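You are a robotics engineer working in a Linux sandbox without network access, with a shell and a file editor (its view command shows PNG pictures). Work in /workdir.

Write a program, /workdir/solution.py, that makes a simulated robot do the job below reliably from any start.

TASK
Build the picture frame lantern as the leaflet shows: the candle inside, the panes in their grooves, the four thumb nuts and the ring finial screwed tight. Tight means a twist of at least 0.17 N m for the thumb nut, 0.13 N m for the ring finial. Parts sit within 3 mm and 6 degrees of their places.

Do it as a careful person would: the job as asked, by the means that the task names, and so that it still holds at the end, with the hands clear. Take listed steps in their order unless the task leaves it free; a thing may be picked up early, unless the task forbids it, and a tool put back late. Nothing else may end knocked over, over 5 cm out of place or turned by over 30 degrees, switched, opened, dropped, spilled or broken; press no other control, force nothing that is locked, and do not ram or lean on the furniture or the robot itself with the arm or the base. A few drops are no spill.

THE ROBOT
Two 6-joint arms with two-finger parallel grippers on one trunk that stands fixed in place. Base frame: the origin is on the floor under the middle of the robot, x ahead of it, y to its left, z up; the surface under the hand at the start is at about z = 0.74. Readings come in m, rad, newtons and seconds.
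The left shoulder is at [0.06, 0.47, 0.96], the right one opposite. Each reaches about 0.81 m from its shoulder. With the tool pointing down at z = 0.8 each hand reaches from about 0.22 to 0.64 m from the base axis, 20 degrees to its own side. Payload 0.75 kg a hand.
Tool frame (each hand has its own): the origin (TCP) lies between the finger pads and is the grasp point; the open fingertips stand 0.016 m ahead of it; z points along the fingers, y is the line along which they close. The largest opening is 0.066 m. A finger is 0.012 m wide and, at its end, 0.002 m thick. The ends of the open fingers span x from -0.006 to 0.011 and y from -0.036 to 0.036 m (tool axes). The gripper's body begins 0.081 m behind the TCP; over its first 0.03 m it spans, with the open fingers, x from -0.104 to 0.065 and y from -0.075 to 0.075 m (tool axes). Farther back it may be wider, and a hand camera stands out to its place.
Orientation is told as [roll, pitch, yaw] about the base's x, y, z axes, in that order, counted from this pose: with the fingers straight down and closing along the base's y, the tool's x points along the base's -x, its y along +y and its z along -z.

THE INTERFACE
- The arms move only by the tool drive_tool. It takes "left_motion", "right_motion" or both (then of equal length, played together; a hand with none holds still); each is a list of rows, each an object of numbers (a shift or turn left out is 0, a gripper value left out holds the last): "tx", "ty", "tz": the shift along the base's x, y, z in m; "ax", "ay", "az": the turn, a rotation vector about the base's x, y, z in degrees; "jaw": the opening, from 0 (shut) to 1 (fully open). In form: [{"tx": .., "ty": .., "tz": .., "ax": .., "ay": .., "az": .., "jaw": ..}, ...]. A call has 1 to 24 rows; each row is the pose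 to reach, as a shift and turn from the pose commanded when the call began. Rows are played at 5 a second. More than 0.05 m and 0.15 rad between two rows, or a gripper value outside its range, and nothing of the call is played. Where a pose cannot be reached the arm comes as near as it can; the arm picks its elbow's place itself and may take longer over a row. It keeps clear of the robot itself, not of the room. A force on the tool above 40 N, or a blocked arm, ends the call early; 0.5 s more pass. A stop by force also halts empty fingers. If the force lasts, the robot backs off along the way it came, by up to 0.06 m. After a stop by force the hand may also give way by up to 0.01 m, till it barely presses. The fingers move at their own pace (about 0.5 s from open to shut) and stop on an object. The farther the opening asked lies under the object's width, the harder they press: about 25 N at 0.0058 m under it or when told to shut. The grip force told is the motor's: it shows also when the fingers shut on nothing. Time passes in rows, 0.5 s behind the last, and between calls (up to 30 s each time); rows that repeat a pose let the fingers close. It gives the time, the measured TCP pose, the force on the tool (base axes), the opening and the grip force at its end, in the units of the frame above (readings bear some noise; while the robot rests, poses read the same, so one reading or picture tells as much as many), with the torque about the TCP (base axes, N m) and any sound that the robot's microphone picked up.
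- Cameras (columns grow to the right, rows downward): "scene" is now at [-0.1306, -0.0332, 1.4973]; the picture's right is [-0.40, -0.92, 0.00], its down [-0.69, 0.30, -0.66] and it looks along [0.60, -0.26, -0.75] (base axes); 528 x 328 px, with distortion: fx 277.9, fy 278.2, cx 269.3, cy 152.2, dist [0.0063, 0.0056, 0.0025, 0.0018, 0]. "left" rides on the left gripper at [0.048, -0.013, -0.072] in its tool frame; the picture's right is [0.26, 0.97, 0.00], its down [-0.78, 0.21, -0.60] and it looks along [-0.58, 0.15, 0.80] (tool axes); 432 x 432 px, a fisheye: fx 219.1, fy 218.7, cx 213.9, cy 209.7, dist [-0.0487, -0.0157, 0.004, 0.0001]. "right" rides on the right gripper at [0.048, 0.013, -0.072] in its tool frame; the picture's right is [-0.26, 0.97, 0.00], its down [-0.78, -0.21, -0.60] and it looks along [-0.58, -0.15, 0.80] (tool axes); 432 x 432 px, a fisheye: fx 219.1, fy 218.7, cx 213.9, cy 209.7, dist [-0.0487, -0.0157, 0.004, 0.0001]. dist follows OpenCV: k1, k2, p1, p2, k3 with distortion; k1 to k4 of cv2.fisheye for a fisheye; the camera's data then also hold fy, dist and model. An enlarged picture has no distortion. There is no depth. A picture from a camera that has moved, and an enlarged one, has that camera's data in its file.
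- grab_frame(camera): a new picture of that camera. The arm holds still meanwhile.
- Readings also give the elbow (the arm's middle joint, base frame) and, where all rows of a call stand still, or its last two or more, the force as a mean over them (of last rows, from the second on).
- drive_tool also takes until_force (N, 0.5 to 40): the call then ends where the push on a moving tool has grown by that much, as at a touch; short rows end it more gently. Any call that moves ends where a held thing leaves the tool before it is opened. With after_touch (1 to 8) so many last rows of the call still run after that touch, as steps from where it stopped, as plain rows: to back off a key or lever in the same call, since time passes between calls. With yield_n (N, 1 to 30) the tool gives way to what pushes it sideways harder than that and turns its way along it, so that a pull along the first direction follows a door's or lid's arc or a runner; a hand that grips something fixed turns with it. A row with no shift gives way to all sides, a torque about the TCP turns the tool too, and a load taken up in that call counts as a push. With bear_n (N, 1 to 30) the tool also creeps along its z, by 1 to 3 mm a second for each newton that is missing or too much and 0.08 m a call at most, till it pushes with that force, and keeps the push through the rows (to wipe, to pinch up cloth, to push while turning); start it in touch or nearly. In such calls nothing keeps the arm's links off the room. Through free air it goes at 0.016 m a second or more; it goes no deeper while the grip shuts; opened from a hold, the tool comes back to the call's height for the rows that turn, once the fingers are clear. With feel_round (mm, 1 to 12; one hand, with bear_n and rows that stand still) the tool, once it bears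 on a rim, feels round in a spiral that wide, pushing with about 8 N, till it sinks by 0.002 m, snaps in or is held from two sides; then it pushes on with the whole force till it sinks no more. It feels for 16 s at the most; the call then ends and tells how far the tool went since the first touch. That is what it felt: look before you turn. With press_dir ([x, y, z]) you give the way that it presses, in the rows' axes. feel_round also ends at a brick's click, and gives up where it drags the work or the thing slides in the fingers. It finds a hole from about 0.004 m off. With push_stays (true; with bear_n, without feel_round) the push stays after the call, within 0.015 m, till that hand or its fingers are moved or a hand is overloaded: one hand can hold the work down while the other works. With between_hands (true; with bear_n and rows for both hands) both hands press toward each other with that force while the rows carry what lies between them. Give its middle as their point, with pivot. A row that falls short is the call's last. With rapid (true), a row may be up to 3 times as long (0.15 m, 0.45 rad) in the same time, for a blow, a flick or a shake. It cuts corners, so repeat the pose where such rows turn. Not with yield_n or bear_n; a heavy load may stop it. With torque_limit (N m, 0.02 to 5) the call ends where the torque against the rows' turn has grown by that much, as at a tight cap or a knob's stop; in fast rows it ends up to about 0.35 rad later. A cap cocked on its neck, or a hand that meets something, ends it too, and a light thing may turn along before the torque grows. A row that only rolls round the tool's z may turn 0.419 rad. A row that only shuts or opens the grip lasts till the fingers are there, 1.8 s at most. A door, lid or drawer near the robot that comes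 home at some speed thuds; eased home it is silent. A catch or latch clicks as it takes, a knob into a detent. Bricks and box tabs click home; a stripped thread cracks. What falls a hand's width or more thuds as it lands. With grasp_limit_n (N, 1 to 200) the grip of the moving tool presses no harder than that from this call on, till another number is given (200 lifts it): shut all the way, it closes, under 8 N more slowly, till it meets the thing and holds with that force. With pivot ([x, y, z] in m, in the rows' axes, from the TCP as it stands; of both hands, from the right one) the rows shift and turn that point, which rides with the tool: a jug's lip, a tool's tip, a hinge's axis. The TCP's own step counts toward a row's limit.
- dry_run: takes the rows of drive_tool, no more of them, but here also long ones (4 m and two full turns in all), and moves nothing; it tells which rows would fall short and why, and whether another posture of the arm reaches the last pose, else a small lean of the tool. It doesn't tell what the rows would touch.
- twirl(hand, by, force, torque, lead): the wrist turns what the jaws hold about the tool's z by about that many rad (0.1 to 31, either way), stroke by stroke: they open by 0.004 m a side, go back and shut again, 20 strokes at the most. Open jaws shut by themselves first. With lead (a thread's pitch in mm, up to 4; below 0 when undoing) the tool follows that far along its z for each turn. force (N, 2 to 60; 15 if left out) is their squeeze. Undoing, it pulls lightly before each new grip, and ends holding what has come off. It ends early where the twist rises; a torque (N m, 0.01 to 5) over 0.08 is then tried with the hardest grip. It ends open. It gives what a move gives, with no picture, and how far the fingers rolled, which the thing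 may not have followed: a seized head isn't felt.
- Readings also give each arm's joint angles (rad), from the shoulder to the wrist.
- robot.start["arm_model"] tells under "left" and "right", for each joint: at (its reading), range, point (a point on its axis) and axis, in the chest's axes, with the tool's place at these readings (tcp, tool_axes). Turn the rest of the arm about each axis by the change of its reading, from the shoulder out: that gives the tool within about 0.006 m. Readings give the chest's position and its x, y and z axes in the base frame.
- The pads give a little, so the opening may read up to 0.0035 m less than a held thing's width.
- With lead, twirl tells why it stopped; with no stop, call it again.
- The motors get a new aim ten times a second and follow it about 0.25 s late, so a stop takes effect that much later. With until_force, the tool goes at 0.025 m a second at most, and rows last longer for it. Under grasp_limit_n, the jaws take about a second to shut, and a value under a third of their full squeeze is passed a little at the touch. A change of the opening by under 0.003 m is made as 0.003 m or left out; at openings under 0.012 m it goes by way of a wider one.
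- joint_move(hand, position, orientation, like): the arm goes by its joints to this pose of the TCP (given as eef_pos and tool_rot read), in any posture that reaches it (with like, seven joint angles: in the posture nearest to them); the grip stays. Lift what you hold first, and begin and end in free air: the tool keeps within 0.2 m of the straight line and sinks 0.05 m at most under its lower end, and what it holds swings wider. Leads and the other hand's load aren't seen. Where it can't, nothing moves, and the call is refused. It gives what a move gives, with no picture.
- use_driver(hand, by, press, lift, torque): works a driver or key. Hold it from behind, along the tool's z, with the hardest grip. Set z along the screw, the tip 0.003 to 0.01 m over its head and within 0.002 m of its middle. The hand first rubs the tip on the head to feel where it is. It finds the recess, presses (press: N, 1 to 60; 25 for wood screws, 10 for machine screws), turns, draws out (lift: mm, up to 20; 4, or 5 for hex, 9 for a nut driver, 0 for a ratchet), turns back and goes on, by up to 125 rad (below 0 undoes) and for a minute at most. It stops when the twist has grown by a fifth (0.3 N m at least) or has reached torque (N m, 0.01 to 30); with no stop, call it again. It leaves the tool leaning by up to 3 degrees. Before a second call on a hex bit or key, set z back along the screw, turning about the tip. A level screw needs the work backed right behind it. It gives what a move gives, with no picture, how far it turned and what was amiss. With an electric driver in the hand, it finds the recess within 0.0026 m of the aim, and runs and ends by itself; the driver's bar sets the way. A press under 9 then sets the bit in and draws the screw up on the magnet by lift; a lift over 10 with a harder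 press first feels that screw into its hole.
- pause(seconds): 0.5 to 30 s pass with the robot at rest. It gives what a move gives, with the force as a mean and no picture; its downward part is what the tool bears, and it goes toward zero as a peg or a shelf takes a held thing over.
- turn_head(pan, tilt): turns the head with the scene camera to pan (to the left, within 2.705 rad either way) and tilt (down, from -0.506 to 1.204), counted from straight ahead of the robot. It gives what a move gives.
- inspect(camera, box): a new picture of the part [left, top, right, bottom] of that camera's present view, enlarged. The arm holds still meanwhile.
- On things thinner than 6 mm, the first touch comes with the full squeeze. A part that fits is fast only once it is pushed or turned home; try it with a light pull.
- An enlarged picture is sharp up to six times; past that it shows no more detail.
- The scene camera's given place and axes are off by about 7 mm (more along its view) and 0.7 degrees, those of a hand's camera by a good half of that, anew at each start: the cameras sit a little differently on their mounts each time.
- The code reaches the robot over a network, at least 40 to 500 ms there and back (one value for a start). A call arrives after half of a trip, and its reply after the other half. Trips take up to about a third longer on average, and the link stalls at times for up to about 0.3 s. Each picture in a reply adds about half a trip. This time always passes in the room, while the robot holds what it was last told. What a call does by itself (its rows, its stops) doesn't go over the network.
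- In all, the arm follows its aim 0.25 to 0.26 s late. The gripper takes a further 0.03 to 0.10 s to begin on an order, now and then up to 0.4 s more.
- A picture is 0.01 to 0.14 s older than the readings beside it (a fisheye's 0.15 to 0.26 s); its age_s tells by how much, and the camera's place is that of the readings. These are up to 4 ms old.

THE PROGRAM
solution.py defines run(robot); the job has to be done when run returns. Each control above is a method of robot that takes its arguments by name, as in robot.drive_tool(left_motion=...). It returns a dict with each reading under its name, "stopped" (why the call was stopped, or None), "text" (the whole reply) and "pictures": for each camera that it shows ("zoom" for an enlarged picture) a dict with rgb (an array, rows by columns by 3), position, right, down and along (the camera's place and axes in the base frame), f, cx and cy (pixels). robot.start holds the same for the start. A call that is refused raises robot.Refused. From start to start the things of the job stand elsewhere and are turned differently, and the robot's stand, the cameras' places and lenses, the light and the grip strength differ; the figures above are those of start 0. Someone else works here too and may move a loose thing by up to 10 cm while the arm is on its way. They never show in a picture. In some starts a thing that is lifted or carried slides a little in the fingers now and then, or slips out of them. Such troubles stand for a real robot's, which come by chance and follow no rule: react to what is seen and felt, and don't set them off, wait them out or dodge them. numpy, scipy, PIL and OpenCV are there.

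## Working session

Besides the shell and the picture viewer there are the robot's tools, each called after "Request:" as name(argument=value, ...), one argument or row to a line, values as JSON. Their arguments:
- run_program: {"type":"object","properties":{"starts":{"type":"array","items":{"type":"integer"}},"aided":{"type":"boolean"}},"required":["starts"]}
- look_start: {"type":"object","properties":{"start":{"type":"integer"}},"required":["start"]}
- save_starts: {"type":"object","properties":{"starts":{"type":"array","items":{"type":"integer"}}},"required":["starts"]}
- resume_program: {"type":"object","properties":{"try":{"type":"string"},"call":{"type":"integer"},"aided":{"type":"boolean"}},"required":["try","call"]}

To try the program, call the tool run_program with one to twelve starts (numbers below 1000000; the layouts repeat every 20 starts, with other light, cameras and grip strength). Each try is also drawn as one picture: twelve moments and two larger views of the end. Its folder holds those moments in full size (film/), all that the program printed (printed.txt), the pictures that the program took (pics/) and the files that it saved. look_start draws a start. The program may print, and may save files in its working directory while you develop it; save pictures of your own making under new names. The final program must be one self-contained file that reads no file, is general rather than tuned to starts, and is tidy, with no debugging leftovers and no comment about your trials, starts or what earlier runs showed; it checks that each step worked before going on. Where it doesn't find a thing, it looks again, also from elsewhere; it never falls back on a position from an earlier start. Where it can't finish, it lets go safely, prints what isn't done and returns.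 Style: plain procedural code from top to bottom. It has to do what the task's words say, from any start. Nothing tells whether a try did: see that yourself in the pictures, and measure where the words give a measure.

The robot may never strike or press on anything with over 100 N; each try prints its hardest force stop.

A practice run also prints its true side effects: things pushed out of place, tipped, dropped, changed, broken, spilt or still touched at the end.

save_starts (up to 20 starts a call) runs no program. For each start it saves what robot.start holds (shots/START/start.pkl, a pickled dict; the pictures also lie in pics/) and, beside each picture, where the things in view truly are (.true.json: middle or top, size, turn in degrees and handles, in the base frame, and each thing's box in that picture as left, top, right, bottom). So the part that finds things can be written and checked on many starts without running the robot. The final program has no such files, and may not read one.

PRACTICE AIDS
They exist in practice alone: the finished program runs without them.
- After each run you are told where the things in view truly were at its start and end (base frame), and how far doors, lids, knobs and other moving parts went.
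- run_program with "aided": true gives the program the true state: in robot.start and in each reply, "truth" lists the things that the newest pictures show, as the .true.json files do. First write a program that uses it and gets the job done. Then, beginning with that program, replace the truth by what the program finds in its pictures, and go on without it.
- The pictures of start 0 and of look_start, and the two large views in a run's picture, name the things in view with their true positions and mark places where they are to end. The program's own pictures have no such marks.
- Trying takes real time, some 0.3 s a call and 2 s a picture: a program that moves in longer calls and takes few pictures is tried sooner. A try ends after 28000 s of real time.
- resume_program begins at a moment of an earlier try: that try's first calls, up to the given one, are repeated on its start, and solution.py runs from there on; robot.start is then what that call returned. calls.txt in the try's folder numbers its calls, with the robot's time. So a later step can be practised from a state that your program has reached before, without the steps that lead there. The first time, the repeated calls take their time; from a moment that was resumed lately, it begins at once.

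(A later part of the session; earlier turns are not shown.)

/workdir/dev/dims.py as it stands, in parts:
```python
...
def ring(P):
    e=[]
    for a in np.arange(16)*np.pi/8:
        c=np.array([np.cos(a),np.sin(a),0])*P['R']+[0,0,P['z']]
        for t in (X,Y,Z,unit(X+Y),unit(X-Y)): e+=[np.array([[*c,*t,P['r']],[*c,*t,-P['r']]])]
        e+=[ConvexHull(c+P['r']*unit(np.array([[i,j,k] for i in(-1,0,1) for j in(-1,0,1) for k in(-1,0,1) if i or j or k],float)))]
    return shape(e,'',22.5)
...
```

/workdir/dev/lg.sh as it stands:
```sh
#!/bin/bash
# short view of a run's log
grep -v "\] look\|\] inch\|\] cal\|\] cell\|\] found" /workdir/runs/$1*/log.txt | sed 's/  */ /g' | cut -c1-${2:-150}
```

```bash
cd /workdir; for r in 038_start5{2,3,4,5,6,7} 040_start6{0,1,2,3,4,5,6,7}; do bash dev/lg.sh $r 170 | grep "SEATED" | sed 's/^.*SEATED //' ; done | python3 -c "
import sys,re,collections,numpy as np
d=collections.defaultdict(list)
for l in sys.stdin:
    m=re.match(r'([a-z ]+) ([\d.]+) \[(.*)\]',l)
    d[m[1]].append([float(m[2])]+[float(x) for x in m[3].split()])
np.set_printoptions(precision=2,suppress=True,linewidth=170)
for k,v in d.items():
    v=np.array(v); print(k,len(v)); print('  min',v.min(0)); print('  med',np.median(v,0)); print('  max',v.max(0))
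"; bash dev/lg.sh 040_start66 | sed -n '/PLAN beaded/,/HUNT/p' | cut -c1-150
```

```text
candle cup 8
  min [ 0.73 -0.57 -0.53 -0.48 -1.32 -2.2  -0.  ]
  med [ 0.79 -0.02 -0.32  0.1   0.1  -1.12  0.  ]
  max [ 0.83  0.73  0.77  0.18  1.18  1.89 -0.  ]
beaded ring 8
  min [  0.26  -0.99   0.17   0.03  -0.34  -2.02 -16.18]
  med [0.59 0.43 0.76 0.25 0.37 0.65 1.08]
  max [0.64 1.71 1.01 2.4  1.86 2.66 7.56]
candle 7
  min [ 0.52 -0.25 -0.58 -0.4  -1.27 -7.15  0.  ]
  med [ 0.58  0.35  0.13 -0.17  1.14 -3.11  0.  ]
  max [0.64 0.87 0.41 0.19 2.62 2.93 0.  ]
post 28
  min [  0.51  -0.62  -0.53  -0.37  -4.88  -4.55 -42.3 ]
  med [ 0.62  0.06  0.17  0.14 -1.42 -0.58 -1.78]
  max [ 0.76  0.78  0.99  0.57  1.64  3.56 20.66]
pane 28
  min [  0.52  -0.77  -0.93  -0.44  -3.57  -6.81 -11.18]
  med [ 0.59 -0.04  0.18  0.09 -1.27 -1.46 -0.91]
  max [0.65 1.2  0.99 0.89 2.41 4.69 6.77]
crown plate 8
  min [  0.7   -0.85  -0.16   0.01  -0.87 -35.71  -3.01]
  med [ 0.76  0.28  0.5   0.18  1.05 -0.24 -0.22]
  max [0.78 0.83 1.06 2.45 2.56 2.38 3.55]
roof 6
  min [ 0.7  -0.13  0.01 -0.13 -1.34 -0.25 -2.13]
  med [0.74 0.24 0.54 0.13 0.88 0.49 1.46]
  max [0.79 0.61 1.06 0.86 1.46 2.52 9.62]
hood 6
  min [ 0.57 -0.52 -0.96 -0.23 -1.22  2.62  0.  ]
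  med [ 0.64  0.52 -0.06  0.17  2.38  3.71  0.  ]
  max [0.66 1.09 0.64 0.25 3.61 5.77 0.  ]
[194 329s] PLAN beaded ring right 1.18 [0. 0. 6.5] [ 0.43 -0.16 0.75] yaw 34.15 0.34 lean 4.97 5.0 tilt 0.04 0.0 open 66.0
[198 334s] fit beaded ring [0.13 0.69] [-1.03 0.08 0.8 0.47 -2.7 -1.64]
[198 334s] fit beaded ring [0.56 0.45] [ 0.3 0.05 -0.05 0.56 -1.31 0.41]
[199 336s] settle 0 [ 0.46 -0.91 -2.39 -5.18 1.7 1.04] [-0.46 4.32 -8.08 -0.09 3.04 -1.5 ]
[200 338s] settle 1 [ 1.58 1.15 1.58 4.74 -4.69 2.44] [ -0.95 3.99 -10.63 -0.85 1.88 -3.14]
[201 340s] settle 2 [-0.87 1.92 0.94 0.08 -3.29 0.59] [ 1.54 5.02 -14.67 -2.8 3.81 -0.36]
[202 342s] settle 3 [ 0.1 0.38 2.4 6.38 -0.93 -5.93] [ 1.16 0.51 -10.59 -1.32 0.81 2.42]
[203 344s] closed beaded ring 57.4 32.9
[205 344s] fit beaded ring [0.58] [ 0.32 -0.2 0. 1.82 -4.54 -1.6 ]
[205 344s] grip [-0.57 0.07 -2.29 -3.67 -8.83 4.99]
[205 344s] carry beaded ring [ 39.21 87.93 133.92 171.87 171.89 171.89 120.53]
[209 349s] in hand beaded ring [0.56 0.51] 169 [ 0.03 -0.02 -0.09 -1.19 -2.49 -0.72]
[211 349s] seat [0.79 0.78] [ 0.03 0. -0.02 -0.01 0.03 -0.23]
[212 352s] settle 0 [-1.54 -0.34 -2.01 -0.02 -0.5 -0.47] [ 2.21 0.14 -2.22 -1.89 -3.33 4.33]
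[213 354s] settle 1 [ 0.72 -0.9 -0.76 -1.42 5.47 5.58] [-0.03 2.5 -5.09 0.56 -0.14 -3.56]
[214 356s] dip [-0.89 -1.31 -7.5 -2.28 3.51 2.03] [-0.4 -1. 1.5]
[215 357s] lower -3.0 [ 0.04 0.07 1.56 -0.74 0.65 2.35] [-3.8 -3.7 11.2]
[216 362s] wiggle 4.0 [-0.2 -0.4 8. ]
[217 364s] lower -3.0 [ 2.88 2.19 1.42 4.77 -7.8 5.29] [ 1.5 0.7 11.8]
[220 364s] in hand beaded ring [0.56 0.46] 99 [-0.15 -0.05 0.15 0.49 -4.59 -0.51]
[220 364s] PLACED beaded ring [ 2.73 2.13 1.57 5.25 -12.39 4.79]
[224 366s] fit beaded ring [0.2 0.41] [ 0.52 1.01 2.4 1.86 2.66 -16.18]
[224 366s] SEATED beaded ring 0.26 [ 0.52 1.01 2.4 1.86 2.66 -16.18]
[224 366s] TROUBLE the beaded ring is not seated
[242 381s] check base 0.68 [ 0.23 0.44 -0.01 0.75 1.5 0.97]
[242 381s] check crown plate 0.83 [ 0.03 0.11 -0.02 -0.53 -0.35 -1.66]
[242 381s] check roof 0.78 [ 0.08 0.14 -0.03 -0.5 -0.17 -0.32]
[242 381s] check post 0.82 [ 0.05 0.05 -0.02 -0.96 -0.57 5.4 ]
[242 381s] check post 0.84 [ 0.09 0.02 -0.01 -1.05 -0.27 -3.16]
[242 381s] check post 0.83 [ 0.08 0.05 -0.01 -0.78 -0.74 -2.06]
[242 381s] check post 0.8 [ 0.01 0. -0.01 -0.47 -0.76 -3.9 ]
[242 381s] check pane 0.7 [ 0.07 -0.17 0. -2.21 1.3 -1.57]
[242 381s] check pane 0.73 [-0.1 -0.06 0. -2.12 0.75 0.81]
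[242 381s] check pane 0.72 [ 0.04 -0.09 -0. -2.62 0.35 -0.42]
[242 381s] check pane 0.72 [ 0.13 -0.11 -0. -2.55 0.23 1.27]
[242 381s] check candle 0.72 [ 0.04 0.08 -0.01 0.21 -0.59 -0.59]
[242 381s] check hood 0.7 [ 0.01 0.1 -0.01 0.04 0.06 0.01]
[242 381s] check ring finial 0.79 [-0.03 0.1 -0. 0.09 0.21 6.44]
[242 381s] check thumb nut 0.7 [ 0.09 0.12 -0. -0.05 0.36 0.1 ]
[242 381s] check thumb nut 0.73 [-0.01 0.11 -0.01 0.01 0.38 0.06]
[242 381s] check thumb nut 0.67 [-0.08 0.02 -0.01 -0.02 0.45 -0.03]
[242 381s] check thumb nut 0.74 [ 0.08 0.02 -0.01 -0.06 0.42 0.17]
[242 381s] check pair of bars 0.71 [0.05 0.07 0.01 0.41 0.47 1.55]
[242 381s] check pane holder 0.79 [ 0.04 0.04 -0. -0.41 0.01 1.66]
[242 381s] check pane holder 0.74 [ 0.18 0.05 0. -0.61 -0.47 1.84]
[242 381s] check pane holder 0.72 [ 0.26 0.05 0. -0.73 -0.95 0.41]
[242 381s] check pane holder 0.71 [ 0.06 0.03 0. -1.13 -1.03 0.1 ]
[242 381s] check cross 0.41 [-0.73 -0.48 -0. 0.07 -0.15 23.08]
[251 402s] HUNT beaded ring [ 431.9 -159.84 764.26] 0.35 0.37 0.3 [ 433.8 -158.35 752.14] [ 0. -0.01 1. ]
```

```bash
cd /workdir; for r in 038_start5{2,3,4,5,6,7} 039_start5{8,9} 040_start6{0,1,2,3,4,5,6,7}; do echo == $r; bash dev/lg.sh $r 170 | grep "check base" | head -12; done; bash dev/lg.sh 040_start66 | sed -n '/HUNT candle cup/,/PLAN beaded/p' | cut -c1-150
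```

```text
== 038_start52
[304 502s] check base 0.65 [ 0.26 0.14 -0.15 -0.12 0.04 0.96]
== 038_start53
[236 378s] check base 0.71 [-0.07 0.04 -0.04 -0.5 2. 0.29]
[287 440s] check base 0.71 [ 0.03 -0.01 -0.03 -0.5 2.27 -0.03]
[338 502s] check base 0.71 [ 0.04 -0.01 -0.04 -0.56 2.04 0.02]
[389 563s] check base 0.71 [ 0.02 0. -0.03 -0.46 2.04 -0.01]
[440 624s] check base 0.71 [ 0.02 -0.01 -0.03 -0.55 2.13 0.04]
[491 686s] check base 0.71 [ 0.02 -0.01 -0.03 -0.54 2.16 -0.05]
== 038_start54
[111 211s] check base 0.86 [-0.22 0.21 -0.04 0.42 1.5 0.7 ]
== 038_start55
[708 1129s] check base 0.57 [ 4.13 3.7 -0.02 -0.3 -0.27 -46.72]
[767 1225s] check base 0.57 [ 1.13 1.08 -0.05 0.34 -1.12 13.56]
[823 1316s] check base 0.56 [ 0.41 0.45 -0.04 0.31 -0.96 4.93]
[1069 1731s] check base 0.61 [ 0.59 0.32 -0.09 1.3 -1.07 1.53]
== 038_start56
== 038_start57
[527 775s] check base 0.53 [ 0.5 0.31 -0.01 -2.4 3.32 4.36]
[878 1346s] check base 0.61 [ -4.76 5.51 -0.16 1.55 -0.99 -83.99]
== 039_start58
[219 427s] check base 0.59 [-0.01 0.13 -0.02 -0.3 1.6 -0.51]
[297 563s] check base 0.61 [-0.07 0.22 0. 0.4 1.79 0.45]
[337 635s] check base 0.61 [ 0. 0.01 0.01 0.5 1.89 -0. ]
[395 736s] check base 0.61 [-0. -0. -0. 0.38 1.95 -0.06]
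[535 976s] check base 0.61 [ 0.66 0.15 -0.06 -0.32 1.27 2.04]
[653 1184s] check base 0.6 [-0.1 0.34 -0. -1.09 1.1 -3.33]
[737 1330s] check base 0.58 [-0.37 0.11 0.07 -0.27 1.08 1.64]
[844 1564s] check base 0.56 [-0. 0.52 0.19 0.9 -0.81 2.24]
[951 1871s] check base 0.57 [-0.14 0.04 0.17 0.85 -0.76 -0.04]
[1072 2214s] check base 0.57 [-0.13 0.02 0.16 0.81 -0.77 -0.02]
[1207 2578s] check base 0.56 [-0.07 0.05 0.12 0.8 -0.83 0.64]
[1361 2990s] check base 0.56 [-0.16 0.22 0.14 -0.27 -1.57 0.53]
== 039_start59
[223 413s] check base 0.66 [-0.04 0.26 -0.03 1.42 1.17 0.4 ]
[333 599s] check base 0.68 [ 0.11 0.21 -0.05 1.12 0.44 0.41]
[414 735s] check base 0.66 [-0.17 0.26 -0.09 1.2 0.57 -0.1 ]
[526 920s] check base 0.68 [ 0.46 0.19 -0.06 0.9 -0.51 -0.51]
[643 1119s] check base 0.68 [ 0.17 0.52 -0.06 -0.38 -1.45 -3.88]
[757 1306s] check base 0.67 [ 0.13 0.28 -0.04 0.24 -1.65 4.05]
[848 1477s] check base 0.64 [ 0.47 0.22 0.12 -0.08 -3.24 -0.05]
[1004 1725s] check base 0.65 [ 0.11 0.08 -0.28 1.28 -0.67 0.47]
[1066 1825s] check base 0.64 [ 0.21 -0.03 -0.25 1.25 -0.89 0.24]
[1115 1917s] check base 0.64 [ 0.19 -0.02 -0.22 1.27 -0.79 0.3 ]
[1167 2000s] check base 0.64 [ 0.16 -0.04 -0.19 1.1 -0.74 -0.14]
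== 040_start60
== 040_start61
[674 960s] check base 0.59 [ 4.95 -2.57 -0.05 -4.53 0.97 -49.35]
[732 1053s] check base 0.59 [-2.27 4.74 -0.2 -3.68 0.72 69.4 ]
[786 1141s] check base 0.6 [ 0.73 3.39 -0.16 -4.46 -0.91 47.35]
[855 1242s] check base 0.6 [ 0.41 0.4 -0.2 -4.33 -0.74 7.63]
[913 1333s] check base 0.6 [-1.16 1.39 -0.17 -4.15 0.37 19.36]
[971 1424s] check base 0.59 [ 0.05 -0.06 -0.15 -3.7 0.92 -0.12]
== 040_start62
== 040_start63
[129 263s] check base 0.86 [ 0.05 0.12 -0.05 -0.01 1.26 -0.02]
[863 1353s] check base 0.58 [ -3.51 -4.48 -0.21 -3.09 -1.41 -71.62]
[919 1450s] check base 0.58 [-0.18 -0.24 -0.15 -3.78 -1.02 -4.71]
[1017 1588s] check base 0.59 [ 0.88 -2.38 -0.12 -4.34 -1.95 1.15]
[1072 1685s] check base 0.59 [-0. -0.29 -0.11 -3.96 -2.12 -5.73]
== 040_start64
[305 504s] check base 0.61 [ 0.03 0.15 0.06 -0.27 0.24 -0.88]
[640 999s] check base 0.34 [ 1.12 0.36 -0.11 0.09 -5.03 2.51]
== 040_start65
== 040_start66
[111 209s] check base 0.82 [-0.16 0.27 -0.03 0.31 1.44 0.16]
[242 381s] check base 0.68 [ 0.23 0.44 -0.01 0.75 1.5 0.97]
[304 518s] check base 0.68 [ 0.01 0. -0.01 0.79 1.45 -0.03]
[366 660s] check base 0.68 [ 0.01 -0. -0.01 0.76 1.47 0.05]
[428 804s] check base 0.68 [ 0.01 -0. -0.01 0.78 1.48 0.02]
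[490 951s] check base 0.68 [ 0.01 -0. -0.01 0.75 1.23 -0.02]
[552 1092s] check base 0.68 [-0.01 0. -0.01 0.75 1.47 -0.05]
== 040_start67
[120 230s] HUNT candle cup [350.13 112.28 764.26] 0.65 0.74 0.79 [380.05 156.19 760.24] [ 0.03 -0.01 -1. ]
[134 257s] CONFIRM candle cup [(np.float64(123.8069212881396), np.float64(-0.9999447192857431)), (np.float64(238.8422759972653), np.float64(0.99994730
[145 260s] RELAY candle cup left 0.27 [ 0. 0. 14.] [ 0.27 -0.04 0.73] yaw -21.26 -14.6 lean 0.0 0.0 tilt 0.0 0.0 open 52.0
[150 268s] fit candle cup [0.76 0.64] [-0.11 -0.06 -0.24 2.77 -7.58 0. ]
[151 271s] settle 0 [-0.29 -0.03 -0.06 -2.03 1.35 1.83] [ 0.02 -2.05 0.52 0.91 -0.28 -2.77]
[152 273s] closed candle cup 34.8 33.2
[154 273s] fit candle cup [0.76] [ 0.15 0.51 0.03 0.55 -7.59 -0. ]
[154 273s] grip [ 0.15 0.35 -0.01 -0.91 -7.07 -2.2 ]
[154 273s] carry candle cup [49.37 49.38 39.94 39.96 39.97 39.99 40.01 40.01 38.69]
[158 277s] in hand candle cup [0.69 0. ] 119 [-0. -0.03 -0.04 -1.12 0.09 -1.42]
[164 292s] PLAN candle cup right 0.08 [ 0. 0. 14.] [ 0.43 -0.16 0.75] yaw -14.57 0.37 lean 0.0 0.0 tilt 0.0 0.0 open 52.0
[169 300s] fit candle cup [0.72 0.8 ] [ 0.46 -1.74 -0.08 -3.59 -4.47 -0. ]
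[171 305s] settle 0 [-2.9 0.56 -0.7 -4.58 0.08 3.2 ] [ 0.23 -1.41 -1.34 0.2 2.42 -0.64]
[172 306s] settle 1 [ 0.02 1.43 -0.78 0.43 -2.73 -3.46] [ 1.61 1.04 -4.33 -1.5 1.96 3.84]
[173 308s] settle 2 [ 0.27 0.53 0.78 2.84 -0.1 -0.15] [ 1.29 0.16 -4.56 -0.62 1.49 3.08]
[174 310s] closed candle cup 34.8 32.9
[176 310s] fit candle cup [0.74] [-0.44 -0.92 -0.11 -3.17 -1.99 0. ]
[176 310s] grip [-0.08 0.05 -1.01 -0.25 -2.02 0.8 ]
[176 310s] carry candle cup [ 73.18 73.87 103.84 171.84 171.9 171.91 171.91 107.08]
[180 315s] in hand candle cup [0.71 0.63] 139 [ 0.18 -0.02 -0.09 -0.62 -3.85 1.46]
[182 315s] seat [0.84 0.78] [ 0.15 -0.18 -0.02 -0.03 0.01 -0.49]
[183 318s] settle 0 [-0.51 -0.87 -0.7 -4.05 3.26 1.06] [ 1.16 0.86 -3.09 -1.4 0.75 2.75]
[184 320s] settle 1 [ 1.79 0.93 -0. 2.12 0.41 0.33] [ 0.1 3.79 -8.85 -0.05 2.9 0.78]
[185 321s] settle 2 [ 0.54 0.82 0. 4.39 -3.7 1.44] [ 0.17 3.23 -7.8 0.7 -0.99 -0.44]
[186 324s] dip [ 1.36 0.77 -6.18 3.74 -1.42 -0.97] [-1.3 -1.8 7.9]
[189 324s] in hand candle cup [0.8 0. ] 95 [-0.08 -0.05 0.18 -1.82 -1.39 2.45]
[189 324s] PLACED candle cup [ 1.08 0.58 -0.16 1.23 -2.32 1.44]
[193 326s] fit candle cup [0.78 0. ] [ 0.73 0.64 -0.07 -1.32 1.89 0. ]
[193 326s] SEATED candle cup 0.78 [ 0.73 0.64 -0.07 -1.32 1.89 0. ]
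[194 329s] PLAN beaded ring right 1.18 [0. 0. 6.5] [ 0.43 -0.16 0.75] yaw 34.15 0.34 lean 4.97 5.0 tilt 0.04 0.0 open 66.0
```

```bash
cd /workdir; cat src/20_vision.py | sed -n '1,241p'
```

```text
# ---------------------------------------------------------------- pictures

GRID = 0.02


def make_view(picture):
    left, _, right = np.linalg.svd(np.stack([picture["right"], picture["down"], picture["along"]], 1))
    pose = frame(left @ right, picture["position"])
    return SimpleNamespace(
        rgb=np.asarray(picture["rgb"], np.float32), pose=pose, told=pose, slopes=None, seen=None,
        focal=np.array([picture["f"], picture.get("fy", picture["f"])]),
        centre=np.array([picture["cx"], picture["cy"]]),
        fisheye=picture["dist"] if picture.get("model") == "fisheye" else None)


def project(view, points):
    local = (np.asarray(points) - view.pose[:3, 3]) @ view.pose[:3, :3]
    if view.fisheye is None:
        scale = 1 / np.maximum(local[..., 2], 1e-4)
    else:
        off_axis = norm(local[..., :2]) + 1e-12
        angle = np.arctan2(off_axis, local[..., 2])
        scale = angle * np.polyval([*view.fisheye[::-1], 1], angle ** 2) / off_axis
    return view.centre + view.focal * local[..., :2] * scale[..., None]


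def rays(view, pixels):
    """Directions of the pixels of an undistorted picture, in the camera's axes."""
    flat = (pixels - view.centre) / view.focal
    return unit(np.concatenate([flat, np.ones_like(flat[..., :1])], -1))


def in_picture(view, pixels, border=4):
    return ((pixels > border) & (pixels < np.array(view.rgb.shape[1::-1]) - 1 - border)).all(-1)


def pick_pixels(image, pixels):
    flat = pixels.reshape(-1, 2).astype(np.float32)
    padded = np.r_[flat, np.zeros((256 - len(flat) % 256, 2), np.float32)].reshape(-1, 256, 2)
    values = cv2.remap(image, padded, None, cv2.INTER_LINEAR, borderMode=cv2.BORDER_REPLICATE)
    return values.reshape(-1, *image.shape[2:])[:len(flat)].reshape(pixels.shape[:-1] + image.shape[2:])


def is_blue(rgb):
    return (rgb[..., 2] > 1.12 * rgb[..., 0] + 5) & (rgb[..., 2] > 60)


def grid_points(view, blur=1.3):
    """Points on the mat's lines: their rays, and the normals of the planes that hold the lines."""
    light = np.log(view.rgb @ np.float32([0.6, 0.4, 0]) + 10)
    gx, gy, xx, xy, yy = (ndimage.gaussian_filter(light, blur, order=order)
                          for order in ((0, 1), (1, 0), (0, 2), (1, 1), (2, 0)))
    mean, half = (xx + yy) / 2, np.hypot((xx - yy) / 2, xy)
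    angle = 0.5 * np.arctan2(2 * xy, xx - yy) + np.pi / 2
    across = np.stack([np.cos(angle), np.sin(angle)], -1)
    crest = across * ((gx * across[..., 0] + gy * across[..., 1]) / np.maximum(half - mean, 1e-9))[..., None]
    smooth = cv2.GaussianBlur(view.rgb, (0, 0), 1.0)
    level = np.exp(ndimage.gaussian_filter(light, 3))
    grain = np.percentile(np.r_[(half * level)[is_blue(smooth)], 0], 25) / level
    ridge = (half - mean > np.maximum(0.012 / blur ** 2, 9 * grain)) & (abs(mean + half) < 0.35 * (half - mean))
    ridge &= (abs(crest) < 0.5).all(-1)
    pixels, across = np.argwhere(ridge)[:, ::-1] + crest[ridge], across[ridge]
    one, other = (pick_pixels(smooth, pixels + across * side * 3.5 * blur) for side in (1, -1))
    keep = is_blue(one) & is_blue(other) & in_picture(view, pixels)
    keep &= abs(np.log((one[:, 0] + 10) / (other[:, 0] + 10))) < 0.15
    pixels, across = pixels[keep], across[keep]
    sight = rays(view, pixels)
    return sight, unit(np.cross(sight, rays(view, pixels + across[:, ::-1] * [1, -1])))


def lock_on_grid(sight, planes, pose):
    """A first camera pose in the grid's frame, from the lines' directions and their spacing."""
    rotation, position = pose[:3, :3], pose[:3, 3].copy()
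    for scale in (0.2, 0.15, 0.1, 0.06, 0.04, 0.03, 0.03):
        normals = planes @ rotation.T
        line = np.eye(3)[abs(normals[:, :2]).argmin(1)]
        miss, slope = (normals * line).sum(1), np.cross(normals, line)
        weighted = slope.T / (1 + (miss / scale) ** 2) ** 2
        rotation = turn(-np.linalg.solve(weighted @ slope + 1e-3 * np.eye(3), weighted @ miss)) @ rotation
    down = sight @ rotation.T
    heights = position[2] + np.arange(-0.03, 0.03, 0.0005)
    runs = [(down[:, axis] / -down[:, 2])[line[:, axis] == 0] for axis in (0, 1)]
    waves = np.stack([np.exp(2j * np.pi / GRID * np.outer(heights, run[::2])).sum(1) for run in runs], 1)
    best = abs(waves).sum(1).argmax()
    position[:2] += wrap(-np.angle(waves[best]) * GRID / (2 * np.pi) - position[:2], GRID)
    position[2] = heights[best]
    return frame(rotation, position)


def fit_grid(sight, planes, focal, guess, rough):
    """The camera pose that the mat's grid gives, the one nearest to guess, or None."""
    start = inverse(S.grid) @ guess
    steep = (sight @ start[:3, :3].T)[:, 2] < -0.25
    sight, planes = sight[steep], planes[steep]
    if len(sight) < 300:
        return None
    pose = lock_on_grid(sight, planes, start) if rough else start
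    lie = abs(planes @ pose[:3, :3].T)[:, :2]
    straight = lie.min(1) < 0.12
    sight, axis = sight[straight], lie.argmax(1)[straight]
    rows = np.arange(len(axis))
    if min(axis.sum(), len(axis) - axis.sum()) < 100:
        return None
    for scale in (12, 8, 6, 4, 3, 2, 1.5, 1, 1, 1):
        down = sight @ pose[:3, :3].T
        reach = down * (pose[2, 3] / -down[:, 2])[:, None]
        place = (pose[:3, 3] + reach)[rows, axis]
        line = np.round(place / GRID).astype(int)
        miss = place - line * GRID - S.misprint[axis, line % 200]
        slope = np.eye(3)[axis]
        slope[:, 2] = -down[rows, axis] / down[:, 2]
        noise = np.hypot(0.5 * norm(reach) * norm(slope) / focal, 0.15 * MM)
        slope = np.c_[slope, np.cross(reach, slope)]
        weighted = slope.T / (1 + (miss / noise / scale) ** 2) ** 2 / noise ** 2
        certainty = weighted @ slope + np.eye(6)
        pose = nudge(pose, -np.linalg.solve(certainty, weighted @ miss))
        pose[:2, 3] = start[:2, 3] + wrap(pose[:2, 3] - start[:2, 3], GRID)
    good = abs(miss) < 2 * noise
    if good.mean() < 0.7:
        return None
    axes = np.kron(np.eye(2), S.grid[:3, :3])
    return SimpleNamespace(pose=S.grid @ pose, certainty=axes @ certainty @ axes.T / 10,
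                           axis=axis[good], line=line[good] % 200, miss=miss[good])


def edge_slopes(view):
    """The picture without the mat's lines, and its colour gradients."""
    if view.slopes is None:
        width = 2 * int(1.0 * MM * view.focal[0] / (view.pose[2, 3] - S.grid[2, 3]) + 2) + 1
        opened = cv2.morphologyEx(view.rgb, cv2.MORPH_OPEN, np.ones((width, width), np.uint8))
        printed = is_blue(opened) & (view.rgb[..., 2] > 0.97 * view.rgb[..., 0])
        view.plain = cv2.GaussianBlur(np.where(printed[..., None], opened, view.rgb), (0, 0), 0.8)
        view.slopes = [cv2.Scharr(view.plain, -1, *order, scale=1 / 32) for order in ((1, 0), (0, 1))]
    return view.slopes


def blocked(points, eye, form, pose, margin):
    """Which of the points a shape, grown by margin, hides from the eye."""
    hidden = np.zeros(len(points), bool)
    eye, points = apply(inverse(pose), eye), apply(inverse(pose), points)
    near = np.flatnonzero(norm(np.cross(unit(points - eye), form.middle - eye)) < form.radius + 2 * abs(margin))
    for planes in form.solids if len(near) else []:
        at_eye = planes[:, :3] @ eye + planes[:, 3] - margin
        at_point = points[near] @ planes[:, :3].T + planes[:, 3] - margin
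        crossing = at_eye / np.where(abs(at_eye - at_point) < 1e-12, 1e-12, at_eye - at_point)
        enter = np.where(at_eye > 0, np.where(at_point < 0, crossing, 2), 0).max(1)
        leave = np.where((at_eye <= 0) & (at_point > 0), crossing, 1).min(1)
        hidden[near] |= enter < leave
    return hidden


def visible_edges(view, form, pose, others):
    """The edge samples in sight: their indices, points and the directions across them."""
    eye = view.pose[:3, 3]
    points, tangents = apply(pose, form.edges[:, :3]), form.edges[:, 3:6] @ pose[:3, :3].T
    sideways = np.cross(tangents, unit(points - eye))
    across, radius = unit(sideways), form.edges[:, 6:]
    sine = radius / norm(np.cross(points - eye, tangents))[:, None].clip(1e-6)
    sine = sine.clip(-1, 1)
    points = points + radius * (across * np.sqrt(1 - sine ** 2) + np.cross(tangents, across) * sine)
    seen = (norm(sideways) > 0.2) & in_picture(view, project(view, points))
    seen &= ~blocked(points, eye, form, pose, -0.15 * MM)
    for other, place, margin in others:
        seen[seen] = ~blocked(points[seen], eye, other, place, margin)
    return np.flatnonzero(seen), points[seen], across[seen]


def edge_peaks(view, points, across, reach, count=6):
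    """The picture's strongest edges across each sample: their offsets, strengths and a pixel's size."""
    pixels = project(view, points)
    normal = (project(view, points + 1e-4 * across) - pixels) / 1e-4
    tangent = unit(project(view, points + 1e-4 * np.cross(across, unit(points - view.pose[:3, 3]))) - pixels)
    square = tangent[:, ::-1] * [1, -1]
    pixel = 1 / abs((normal * square).sum(1))
    step = max(0.5 * np.median(pixel), reach / 150)
    offsets = np.arange(-int(reach / step) - 4, int(reach / step) + 5) * step
    spots = pixels[:, None] + normal[:, None] * offsets[:, None]
    gx, gy = (pick_pixels(slope, spots) for slope in edge_slopes(view))
    crosswise, lengthwise = (norm(gx * way[:, None, :1] + gy * way[:, None, 1:]) for way in (square, tangent))
    before, middle, after = crosswise[:, :-2], crosswise[:, 1:-1], crosswise[:, 2:]
    contrast = (crosswise - lengthwise).clip(0) / (pick_pixels(view.plain, spots).mean(-1) + 40)
    strength = np.where((middle > before) & (middle >= after), contrast[:, 1:-1], 0)
    strength *= in_picture(view, spots[:, 1:-1], 2)
    exact = offsets[1:-1] + step * (after - before) / (2 * (2 * middle - before - after)).clip(1e-6)
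    best = np.argsort(-strength, 1)[:, :count]
    strength = np.take_along_axis(strength, best, 1)
    found = np.where(strength > 0, np.take_along_axis(exact, best, 1), 1.0)
    return found, strength ** 2 / (strength ** 2 + 0.04 ** 2), pixel


def match_edges(slope, found, strength, pixel, certainty, centre, starts, widths):
    """Improves many trial steps at once; gives the best step and how well each sample matches."""
    steps = starts
    for width in widths:
        scale = np.hypot(width, 0.7 * pixel)
        miss = found - (steps @ slope.T)[..., None]
        match = strength * np.exp(-0.5 * (miss / scale[:, None]) ** 2)
        miss = np.take_along_axis(miss, match.argmax(-1)[..., None], -1)[..., 0]
        match = match.max(-1)
        score = match.sum(1) - ((steps - centre) @ certainty * (steps - centre)).sum(1)
        keep = np.argsort(-score)[:max(1, min(len(steps) // 2, 60))]
        steps, miss, match = steps[keep], miss[keep], match[keep]
        weighted = slope.T * (match / scale ** 2 / 4)[:, None]
        total = weighted @ slope + certainty
        pull = weighted @ miss[..., None] + ((centre - steps) @ certainty)[..., None]
        steps = steps + np.linalg.solve(total, pull)[..., 0]
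    return steps[0], match[0]


def fit_shape(views, form, guess, doubt, about=None):
    """Fits a shape's edges to pictures. views: pairs of a view and what may hide the shape in it.

    doubt: the standard deviations of guess, in the frame about or else at the shape's middle.
    The result holds the pose and the share of the edges that were matched, also for each view.
    """
    about = shift(*apply(guess, form.middle)) if about is None else about
    axes, offset = np.kron(np.eye(2), about[:3, :3]), inverse(about) @ guess
    pose, certainty = about, axes @ np.diag(1 / doubt ** 2) @ axes.T
    chance = np.random.default_rng(0)
    lever = norm(apply(offset, form.corners)).max()
    wide = max(doubt[:3].max(), doubt[3:].max() * lever / 2, 0.5 * MM)
    for search, reach in ((True, 3 * wide), (wide > 2 * MM, 2.5 * MM), (False, 1.2 * MM)):
        parts, owner = [], []
        for number, (view, others) in enumerate(views):
            _, points, across = visible_edges(view, form, pose @ offset, others)
            if len(points):
                slope = np.c_[across, np.cross(points - pose[:3, 3], across)]
                parts.append((slope, *edge_peaks(view, points, across, reach)))
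                owner += [number] * len(points)
        if len(owner) < 12:
            return SimpleNamespace(pose=guess, share=0.0, shares=np.zeros(len(views)), count=0)
        starts, widths = np.zeros((1, 6)), np.array([4, 3, 2, 1.5, 1, 1]) * 0.1 * MM
        if search:
            size = 1.0 if reach > 2.5 * MM else 0.8 * MM / wide
            starts = np.r_[starts, chance.normal(size=(500 if wide > MM else 100, 6)) * doubt * size @ axes.T]
            widths = np.geomspace(max(0.4 * wide * size, 0.4 * MM), 0.2 * MM, 9)
        step, match = match_edges(*map(np.concatenate, zip(*parts)), certainty, gap(about, pose), starts, widths)
        pose = nudge(pose, step)
    shares = np.bincount(owner, match, len(views)) / np.bincount(owner, minlength=len(views)).clip(8)
    return SimpleNamespace(pose=pose @ offset, share=match.mean(), shares=shares, count=len(match))
```

```bash
cd /workdir; ls runs/040_start66 | head -50; ls runs/040_start66/pics | wc -l; grep -n "RING\|CUP" src/10_shapes.py; cat dev/devtools.py | head -70
```

```text
calls.txt
cp_0120_hunt.pkl
cp_0176_fetched.pkl
cp_0194_step1.pkl
cp_0205_fetched.pkl
cp_0251_hunt.pkl
cp_0260_hunt.pkl
cp_0269_hunt.pkl
cp_0278_hunt.pkl
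cp_0287_hunt.pkl
cp_0313_hunt.pkl
cp_0322_hunt.pkl
cp_0331_hunt.pkl
cp_0340_hunt.pkl
cp_0349_hunt.pkl
cp_0375_hunt.pkl
cp_0384_hunt.pkl
cp_0393_hunt.pkl
cp_0402_hunt.pkl
cp_0411_hunt.pkl
cp_0437_hunt.pkl
cp_0446_hunt.pkl
cp_0455_hunt.pkl
cp_0464_hunt.pkl
cp_0473_hunt.pkl
cp_0499_hunt.pkl
cp_0508_hunt.pkl
cp_0517_hunt.pkl
cp_0526_hunt.pkl
cp_0535_hunt.pkl
cp_0561_hunt.pkl
cp_0570_hunt.pkl
cp_0579_hunt.pkl
cp_0588_hunt.pkl
cp_0597_hunt.pkl
film
film.png
hunt_0120.pkl
hunt_0251.pkl
hunt_0260.pkl
hunt_0269.pkl
hunt_0278.pkl
hunt_0287.pkl
hunt_0313.pkl
hunt_0322.pkl
hunt_0331.pkl
hunt_0340.pkl
hunt_0349.pkl
hunt_0375.pkl
hunt_0384.pkl
580
199:RING = kind("beaded ring", ring_shape(), 22.5, holds=[hold(0, 0, 6.5, 57), hold(0, 24.2, 6, 9.7, cost=4)],
205:CUP = kind("candle cup", shape(drum(36, 0, 26) + circle(31.5, 26)), 0, "brass",
210:KINDS = [BASE, CROWN, ROOF, POST, PANE, RING, CANDLE, HOOD, CUP, FINIAL, NUT]


import pickle, time, os, re
np.set_printoptions(precision=2, suppress=True, linewidth=250)
_T0 = time.time(); _N = [0, 0.0, 0]
def note(*a):
    with open('log.txt', 'a') as f:
        print(f'[{_N[0]} {_N[1]:.0f}s]', *[round(float(x), 2) if isinstance(x, (float, np.floating)) else x for x in a], file=f)
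_command = command
def command(name, **k):
    r = _command(name, **k); _N[0] += 1; _keep(name, k, r); _N[1] = r.get('time_s', _N[1])
    if name == 'twirl' or r.get('stopped') or 'sound' in r.get('text', '').lower() or 'out of reach' in r.get('text', ''): note('REPLY', name, [l for l in r['text'].split('\n') if not re.match('(left_|right_|chest|head|time_s)', l)])
    return r
def shot(tag, views, form, pose, size=400):
    ims = []
    for view, others in views:
        _, p, _ = visible_edges(view, form, pose, others)
        allp = project(view, apply(pose, form.corners)); lo = np.maximum(allp.min(0) - 12, 0); hi = np.minimum(allp.max(0) + 12, view.rgb.shape[1::-1])
        if (hi - lo).min() < 10: lo, hi = np.zeros(2), np.array(view.rgb.shape[1::-1])
        k = size / (hi - lo).max(); M = np.c_[np.eye(2) * k, size / 2 - k * (lo + hi) / 2]
        im = cv2.warpAffine(view.rgb.clip(0, 255).astype(np.uint8), M, (size, size), flags=cv2.INTER_CUBIC)
        for u in project(view, p) * k + M[:, 2] if len(p) else []: cv2.circle(im, (int(u[0] * 16), int(u[1] * 16)), 16, (255, 0, 0), -1, cv2.LINE_AA, 4)
        ims.append(im)
    os.makedirs('shots', exist_ok=True); _N[2] += 1
    cv2.imwrite(f'shots/{_N[0]:04d}_{tag}.jpg'.replace(' ', '_'), np.concatenate(ims, 1)[..., ::-1])
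class _P(pickle.Pickler):
    def persistent_id(self, o):
        for k in KINDS+[HOLDER,CROSS,BARS,PEG]:
            if o is k: return k.name
class _U(pickle.Unpickler):
    def persistent_load(self, n): return [k for k in KINDS+[HOLDER,CROSS,BARS,PEG] if k.name == n][0]
def checkpoint(tag):
    _P(open(f'cp_{_N[0]:04d}_{tag}.pkl'.replace(' ', '_'), 'wb')).dump(({**{k: v for k, v in vars(S).items() if k not in ('robot','overview')}, '_steps':[st.part for st in LEAFLET]}, _N[0]))
def restore(path):
    d, n = _U(open(path, 'rb')).load(); vars(S).update(d); _N[0] = n
    for st,p in zip(LEAFLET,d['_steps']): st.part=p
_set_up = set_up
def set_up(robot):
    if not os.environ.get('REPLAY'): pickle.dump({k: v for k, v in robot.start.items() if k != 'truth'}, open('start.pkl', 'wb'))
    _set_up(robot)
def _keep(name, k, r):
    d = {a: b for a, b in r.items() if a not in ('pictures', 'truth', 'arm_model')}
    d['pictures'] = {c: {**p, 'rgb': cv2.imencode('.png', np.asarray(p['rgb'], np.uint8), [cv2.IMWRITE_PNG_COMPRESSION, 1])[1]} for c, p in (r.get('pictures') or {}).items()}
    if not os.environ.get('REPLAY'): pickle.dump((name, k, d), open('replies.pkl', 'ab'))
def _sag(arm, ways): pickle.dump((arm.name, _N[0], ways, arm.aim - arm.joints, arm.joints.copy(), arm.held and arm.held.kind.name), open('sag.pkl', 'ab'))
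def keep_views(views, part):
    keep = [({k: (v.clip(0, 255).astype(np.uint8) if k == 'rgb' else v) for k, v in vars(one).items() if k in ('rgb', 'pose', 'told', 'focal', 'centre', 'fisheye')}, [(pose, margin) for _, pose, margin in others]) for one, others in views]
    pickle.dump((keep, [i for i, p in enumerate(S.parts) if p is part][0]), open(f'hunt_{_N[0]:04d}.pkl', 'wb')); checkpoint('hunt')
```

```bash
cd /workdir; ls runs/040_start66/shots | sed -n 1,40p | tr '\n' ' '; sed -n '/def ring_shape/,/^$/p' src/10_shapes.py; python3 -c "
import cv2,glob,numpy as np
fs=[glob.glob('runs/040_start66/shots/0%d_*'%n)[0] for n in (209,220,224)]
fs+= sorted(glob.glob('runs/040_start67/shots/*ring.jpg'))[-1:]
print(fs)
ims=[cv2.imread(f) for f in fs]
cv2.imwrite('/tmp/a.png',np.concatenate([np.concatenate(ims[:2],1),np.concatenate(ims[2:],1)]))"
```

```text
0066_seat.jpg 0077_seat.jpg 0093_candle_cup.jpg 0134_confirm.jpg 0150_candle_cup.jpg 0154_candle_cup.jpg 0158_candle_cup.jpg 0169_candle_cup.jpg 0176_candle_cup.jpg 0180_candle_cup.jpg 0182_seat.jpg 0189_candle_cup.jpg 0193_candle_cup.jpg 0198_beaded_ring.jpg 0205_beaded_ring.jpg 0209_beaded_ring.jpg 0211_seat.jpg 0220_beaded_ring.jpg 0224_beaded_ring.jpg def ring_shape():
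    tangents = unit(np.array([X, Y, Z, X + Y, X - Y]))
    return shape([piece for angle in np.arange(0.5, 16) * np.pi / 8
                  for piece in ball(apply(spin(angle), [24.4, 0, 4.85]), 4.85, tangents)])

['runs/040_start66/shots/0209_beaded_ring.jpg', 'runs/040_start66/shots/0220_beaded_ring.jpg', 'runs/040_start66/shots/0224_beaded_ring.jpg', 'runs/040_start67/shots/0156_beaded_ring.jpg']
```

View /tmp/a.png

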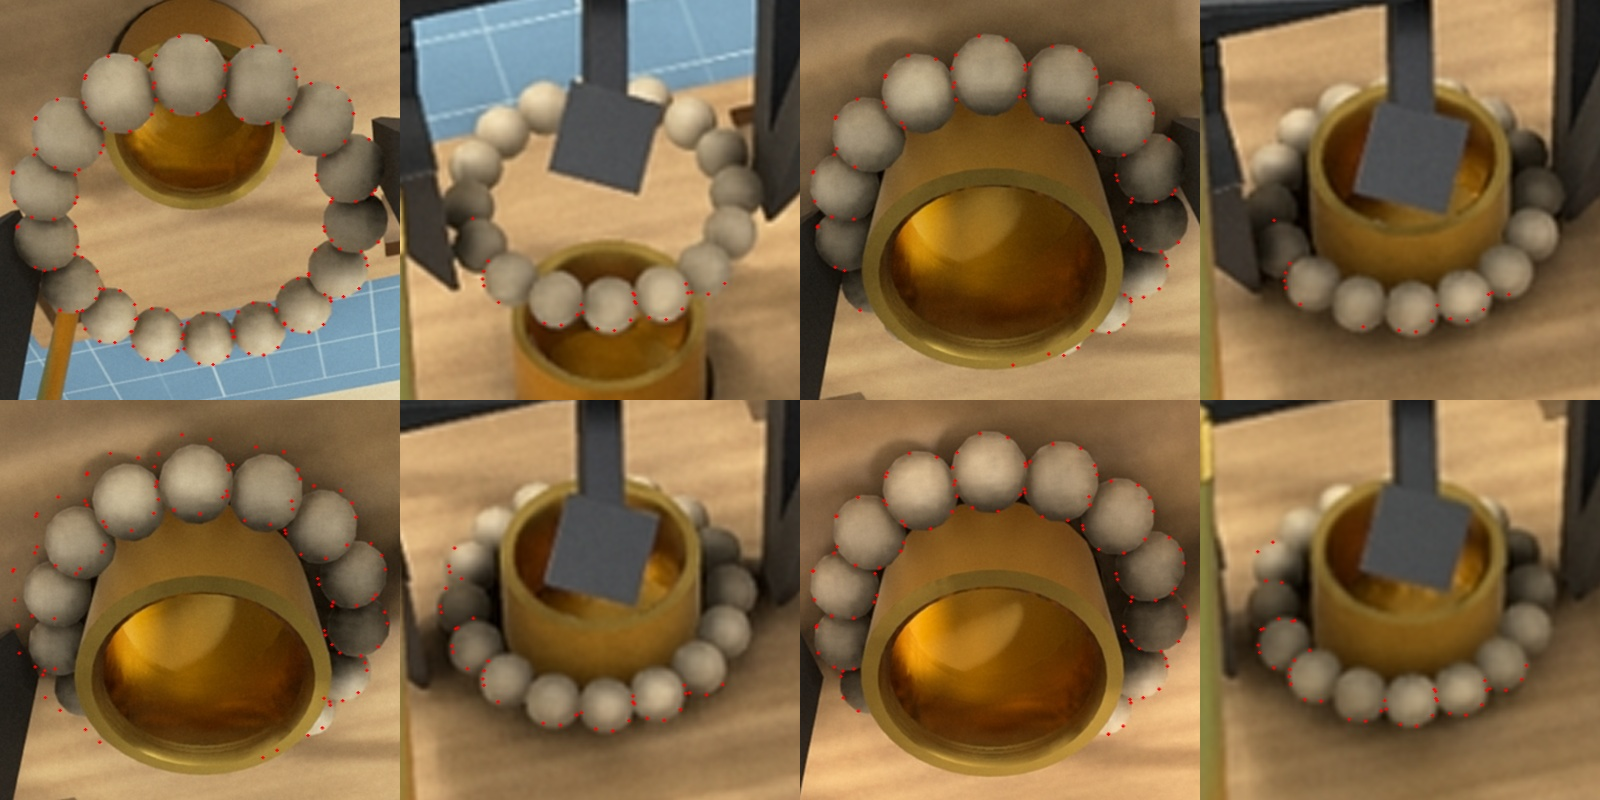

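```bash
cd /workdir; sed 's/  */ /g' runs/040_start66/log.txt | awk -F'[][ ]' '$2>=176 && $2<=224' | cut -c1-170; echo; sed 's/  */ /g' runs/040_start67/log.txt | awk -F'[][ ]' '$2>=126 && $2<=156' | cut -c1-170
```

```text
[176 310s] fit candle cup [0.74] [-0.44 -0.92 -0.11 -3.17 -1.99 0. ]
[176 310s] grip [-0.08 0.05 -1.01 -0.25 -2.02 0.8 ]
[176 310s] carry candle cup [ 73.18 73.87 103.84 171.84 171.9 171.91 171.91 107.08]
[178 315s] look [ 0.02 0.1 0.19 1.07 -0.08 -0.42] 1673 0.07
[180 315s] in hand candle cup [0.71 0.63] 139 [ 0.18 -0.02 -0.09 -0.62 -3.85 1.46]
[182 315s] seat [0.84 0.78] [ 0.15 -0.18 -0.02 -0.03 0.01 -0.49]
[183 318s] settle 0 [-0.51 -0.87 -0.7 -4.05 3.26 1.06] [ 1.16 0.86 -3.09 -1.4 0.75 2.75]
[184 320s] settle 1 [ 1.79 0.93 -0. 2.12 0.41 0.33] [ 0.1 3.79 -8.85 -0.05 2.9 0.78]
[185 321s] settle 2 [ 0.54 0.82 0. 4.39 -3.7 1.44] [ 0.17 3.23 -7.8 0.7 -0.99 -0.44]
[186 324s] dip [ 1.36 0.77 -6.18 3.74 -1.42 -0.97] [-1.3 -1.8 7.9]
[187 324s] look [ 0.16 0.24 0.54 0.8 0.25 -0.08] 457 0.05
[189 324s] in hand candle cup [0.8 0. ] 95 [-0.08 -0.05 0.18 -1.82 -1.39 2.45]
[189 324s] PLACED candle cup [ 1.08 0.58 -0.16 1.23 -2.32 1.44]
[193 326s] fit candle cup [0.78 0. ] [ 0.73 0.64 -0.07 -1.32 1.89 0. ]
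[193 326s] SEATED candle cup 0.78 [ 0.73 0.64 -0.07 -1.32 1.89 0. ]
[194 329s] PLAN beaded ring right 1.18 [0. 0. 6.5] [ 0.43 -0.16 0.75] yaw 34.15 0.34 lean 4.97 5.0 tilt 0.04 0.0 open 66.0
[196 334s] look [-0.01 -0.04 0.52 0.97 -0.47 -0.56] 3956 0.07
[198 334s] fit beaded ring [0.13 0.69] [-1.03 0.08 0.8 0.47 -2.7 -1.64]
[198 334s] fit beaded ring [0.56 0.45] [ 0.3 0.05 -0.05 0.56 -1.31 0.41]
[199 336s] settle 0 [ 0.46 -0.91 -2.39 -5.18 1.7 1.04] [-0.46 4.32 -8.08 -0.09 3.04 -1.5 ]
[200 338s] settle 1 [ 1.58 1.15 1.58 4.74 -4.69 2.44] [ -0.95 3.99 -10.63 -0.85 1.88 -3.14]
[201 340s] settle 2 [-0.87 1.92 0.94 0.08 -3.29 0.59] [ 1.54 5.02 -14.67 -2.8 3.81 -0.36]
[202 342s] settle 3 [ 0.1 0.38 2.4 6.38 -0.93 -5.93] [ 1.16 0.51 -10.59 -1.32 0.81 2.42]
[203 344s] closed beaded ring 57.4 32.9
[204 344s] look [-0.28 -0.36 0.56 0.3 0.37 -0.71] 3121 0.05
[205 344s] fit beaded ring [0.58] [ 0.32 -0.2 0. 1.82 -4.54 -1.6 ]
[205 344s] grip [-0.57 0.07 -2.29 -3.67 -8.83 4.99]
[205 344s] carry beaded ring [ 39.21 87.93 133.92 171.87 171.89 171.89 120.53]
[207 349s] look [-0.2 -0.26 0.14 -0.21 -0.47 -0.34] 1708 0.1
[209 349s] in hand beaded ring [0.56 0.51] 169 [ 0.03 -0.02 -0.09 -1.19 -2.49 -0.72]
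[211 349s] seat [0.79 0.78] [ 0.03 0. -0.02 -0.01 0.03 -0.23]
[212 352s] settle 0 [-1.54 -0.34 -2.01 -0.02 -0.5 -0.47] [ 2.21 0.14 -2.22 -1.89 -3.33 4.33]
[213 354s] settle 1 [ 0.72 -0.9 -0.76 -1.42 5.47 5.58] [-0.03 2.5 -5.09 0.56 -0.14 -3.56]
[214 356s] dip [-0.89 -1.31 -7.5 -2.28 3.51 2.03] [-0.4 -1. 1.5]
[215 357s] lower -3.0 [ 0.04 0.07 1.56 -0.74 0.65 2.35] [-3.8 -3.7 11.2]
[216 362s] wiggle 4.0 [-0.2 -0.4 8. ]
[217 364s] lower -3.0 [ 2.88 2.19 1.42 4.77 -7.8 5.29] [ 1.5 0.7 11.8]
[220 364s] in hand beaded ring [0.56 0.46] 99 [-0.15 -0.05 0.15 0.49 -4.59 -0.51]
[220 364s] PLACED beaded ring [ 2.73 2.13 1.57 5.25 -12.39 4.79]
[224 366s] fit beaded ring [0.2 0.41] [ 0.52 1.01 2.4 1.86 2.66 -16.18]
[224 366s] SEATED beaded ring 0.26 [ 0.52 1.01 2.4 1.86 2.66 -16.18]
[224 366s] TROUBLE the beaded ring is not seated

[128 242s] fit candle cup [0.78 0.1 ] [-0.57 -0.29 -0.48 -0.02 -1.44 -0. ]
[128 242s] SEATED candle cup 0.78 [-0.57 -0.29 -0.48 -0.02 -1.44 -0. ]
[129 245s] PLAN beaded ring right 1.3 [0. 0. 6.5] [ 0.43 -0.17 0.77] yaw 56.44 0.39 lean 5.04 5.0 tilt 0.05 0.0 open 66.0
[131 250s] look [-0.48 -0.11 0.25 1.04 -0.79 -0.9 ] 4608 0.07
[133 250s] fit beaded ring [0.06 0.64] [-0.11 -0.23 -0.16 -0.92 -1.08 -9.44]
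[133 250s] fit beaded ring [0.6 0.47] [ 0.14 0.16 -0.14 0.18 0.73 -2.05]
[135 255s] settle 0 [ 0.89 -0.55 0.26 3.18 2.16 -2.98] [ 0.46 -1.43 1.02 0.45 -2.58 0.1 ]
[136 257s] settle 1 [ 0.01 0.42 -1.12 0.31 2.03 -3.13] [ 0.36 1.13 -1.75 1.5 -1.82 1.52]
[137 258s] closed beaded ring 57.2 32.8
[138 258s] look [-0.4 -0.15 0.19 1.4 -0.12 -0.49] 3735 0.05
[139 258s] fit beaded ring [0.58] [ 0.3 0.01 -0. 0.55 -1.69 0.87]
[139 258s] grip [-0.27 0.12 0.6 -1.42 1.89 1.04]
[139 258s] carry beaded ring [ 38. 38.02 92.47 141.48 171.78 171.8 139.55]
[142 265s] look [-0.02 -0.18 0.43 -0. -0.52 0.1 ] 2217 0.1
[144 265s] in hand beaded ring [0.59 0.53] 181 [ 0.02 -0.07 0.01 -1.04 -12.09 -0.69]
[146 265s] seat [0.77 0.82] [-0.08 0. -0. -0.01 -0.01 -0.29]
[147 268s] settle 0 [-0.31 -0.48 -0.55 -4.36 -1.28 3.78] [ 1.24 -0.7 -0.92 -1.55 -1.31 1.83]
[148 270s] dip [ 0.6 -0.11 -6.22 -3.04 -5.67 4.39] [1.9 0.3 1.3]
[149 271s] lower -3.0 [ 0.48 0.94 -0.25 -0.05 -1.77 3.39] [-1.6 -0.9 9.2]
[150 271s] look [ 0.02 -0.06 0.24 0.46 -0.23 -0.36] 590 0.07
[152 271s] in hand beaded ring [0.6 0.5] 119 [-0.01 0.05 0.12 -0.32 -0.22 -1.45]
[152 271s] PLACED beaded ring [ 0.4 1.04 -0.15 -0.27 -1.59 2.14]
[156 274s] fit beaded ring [0.63 0.5 ] [0.33 0.96 0.08 1.15 0.74 0.59]
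[156 274s] SEATED beaded ring 0.59 [0.33 0.96 0.08 1.15 0.74 0.59]
```

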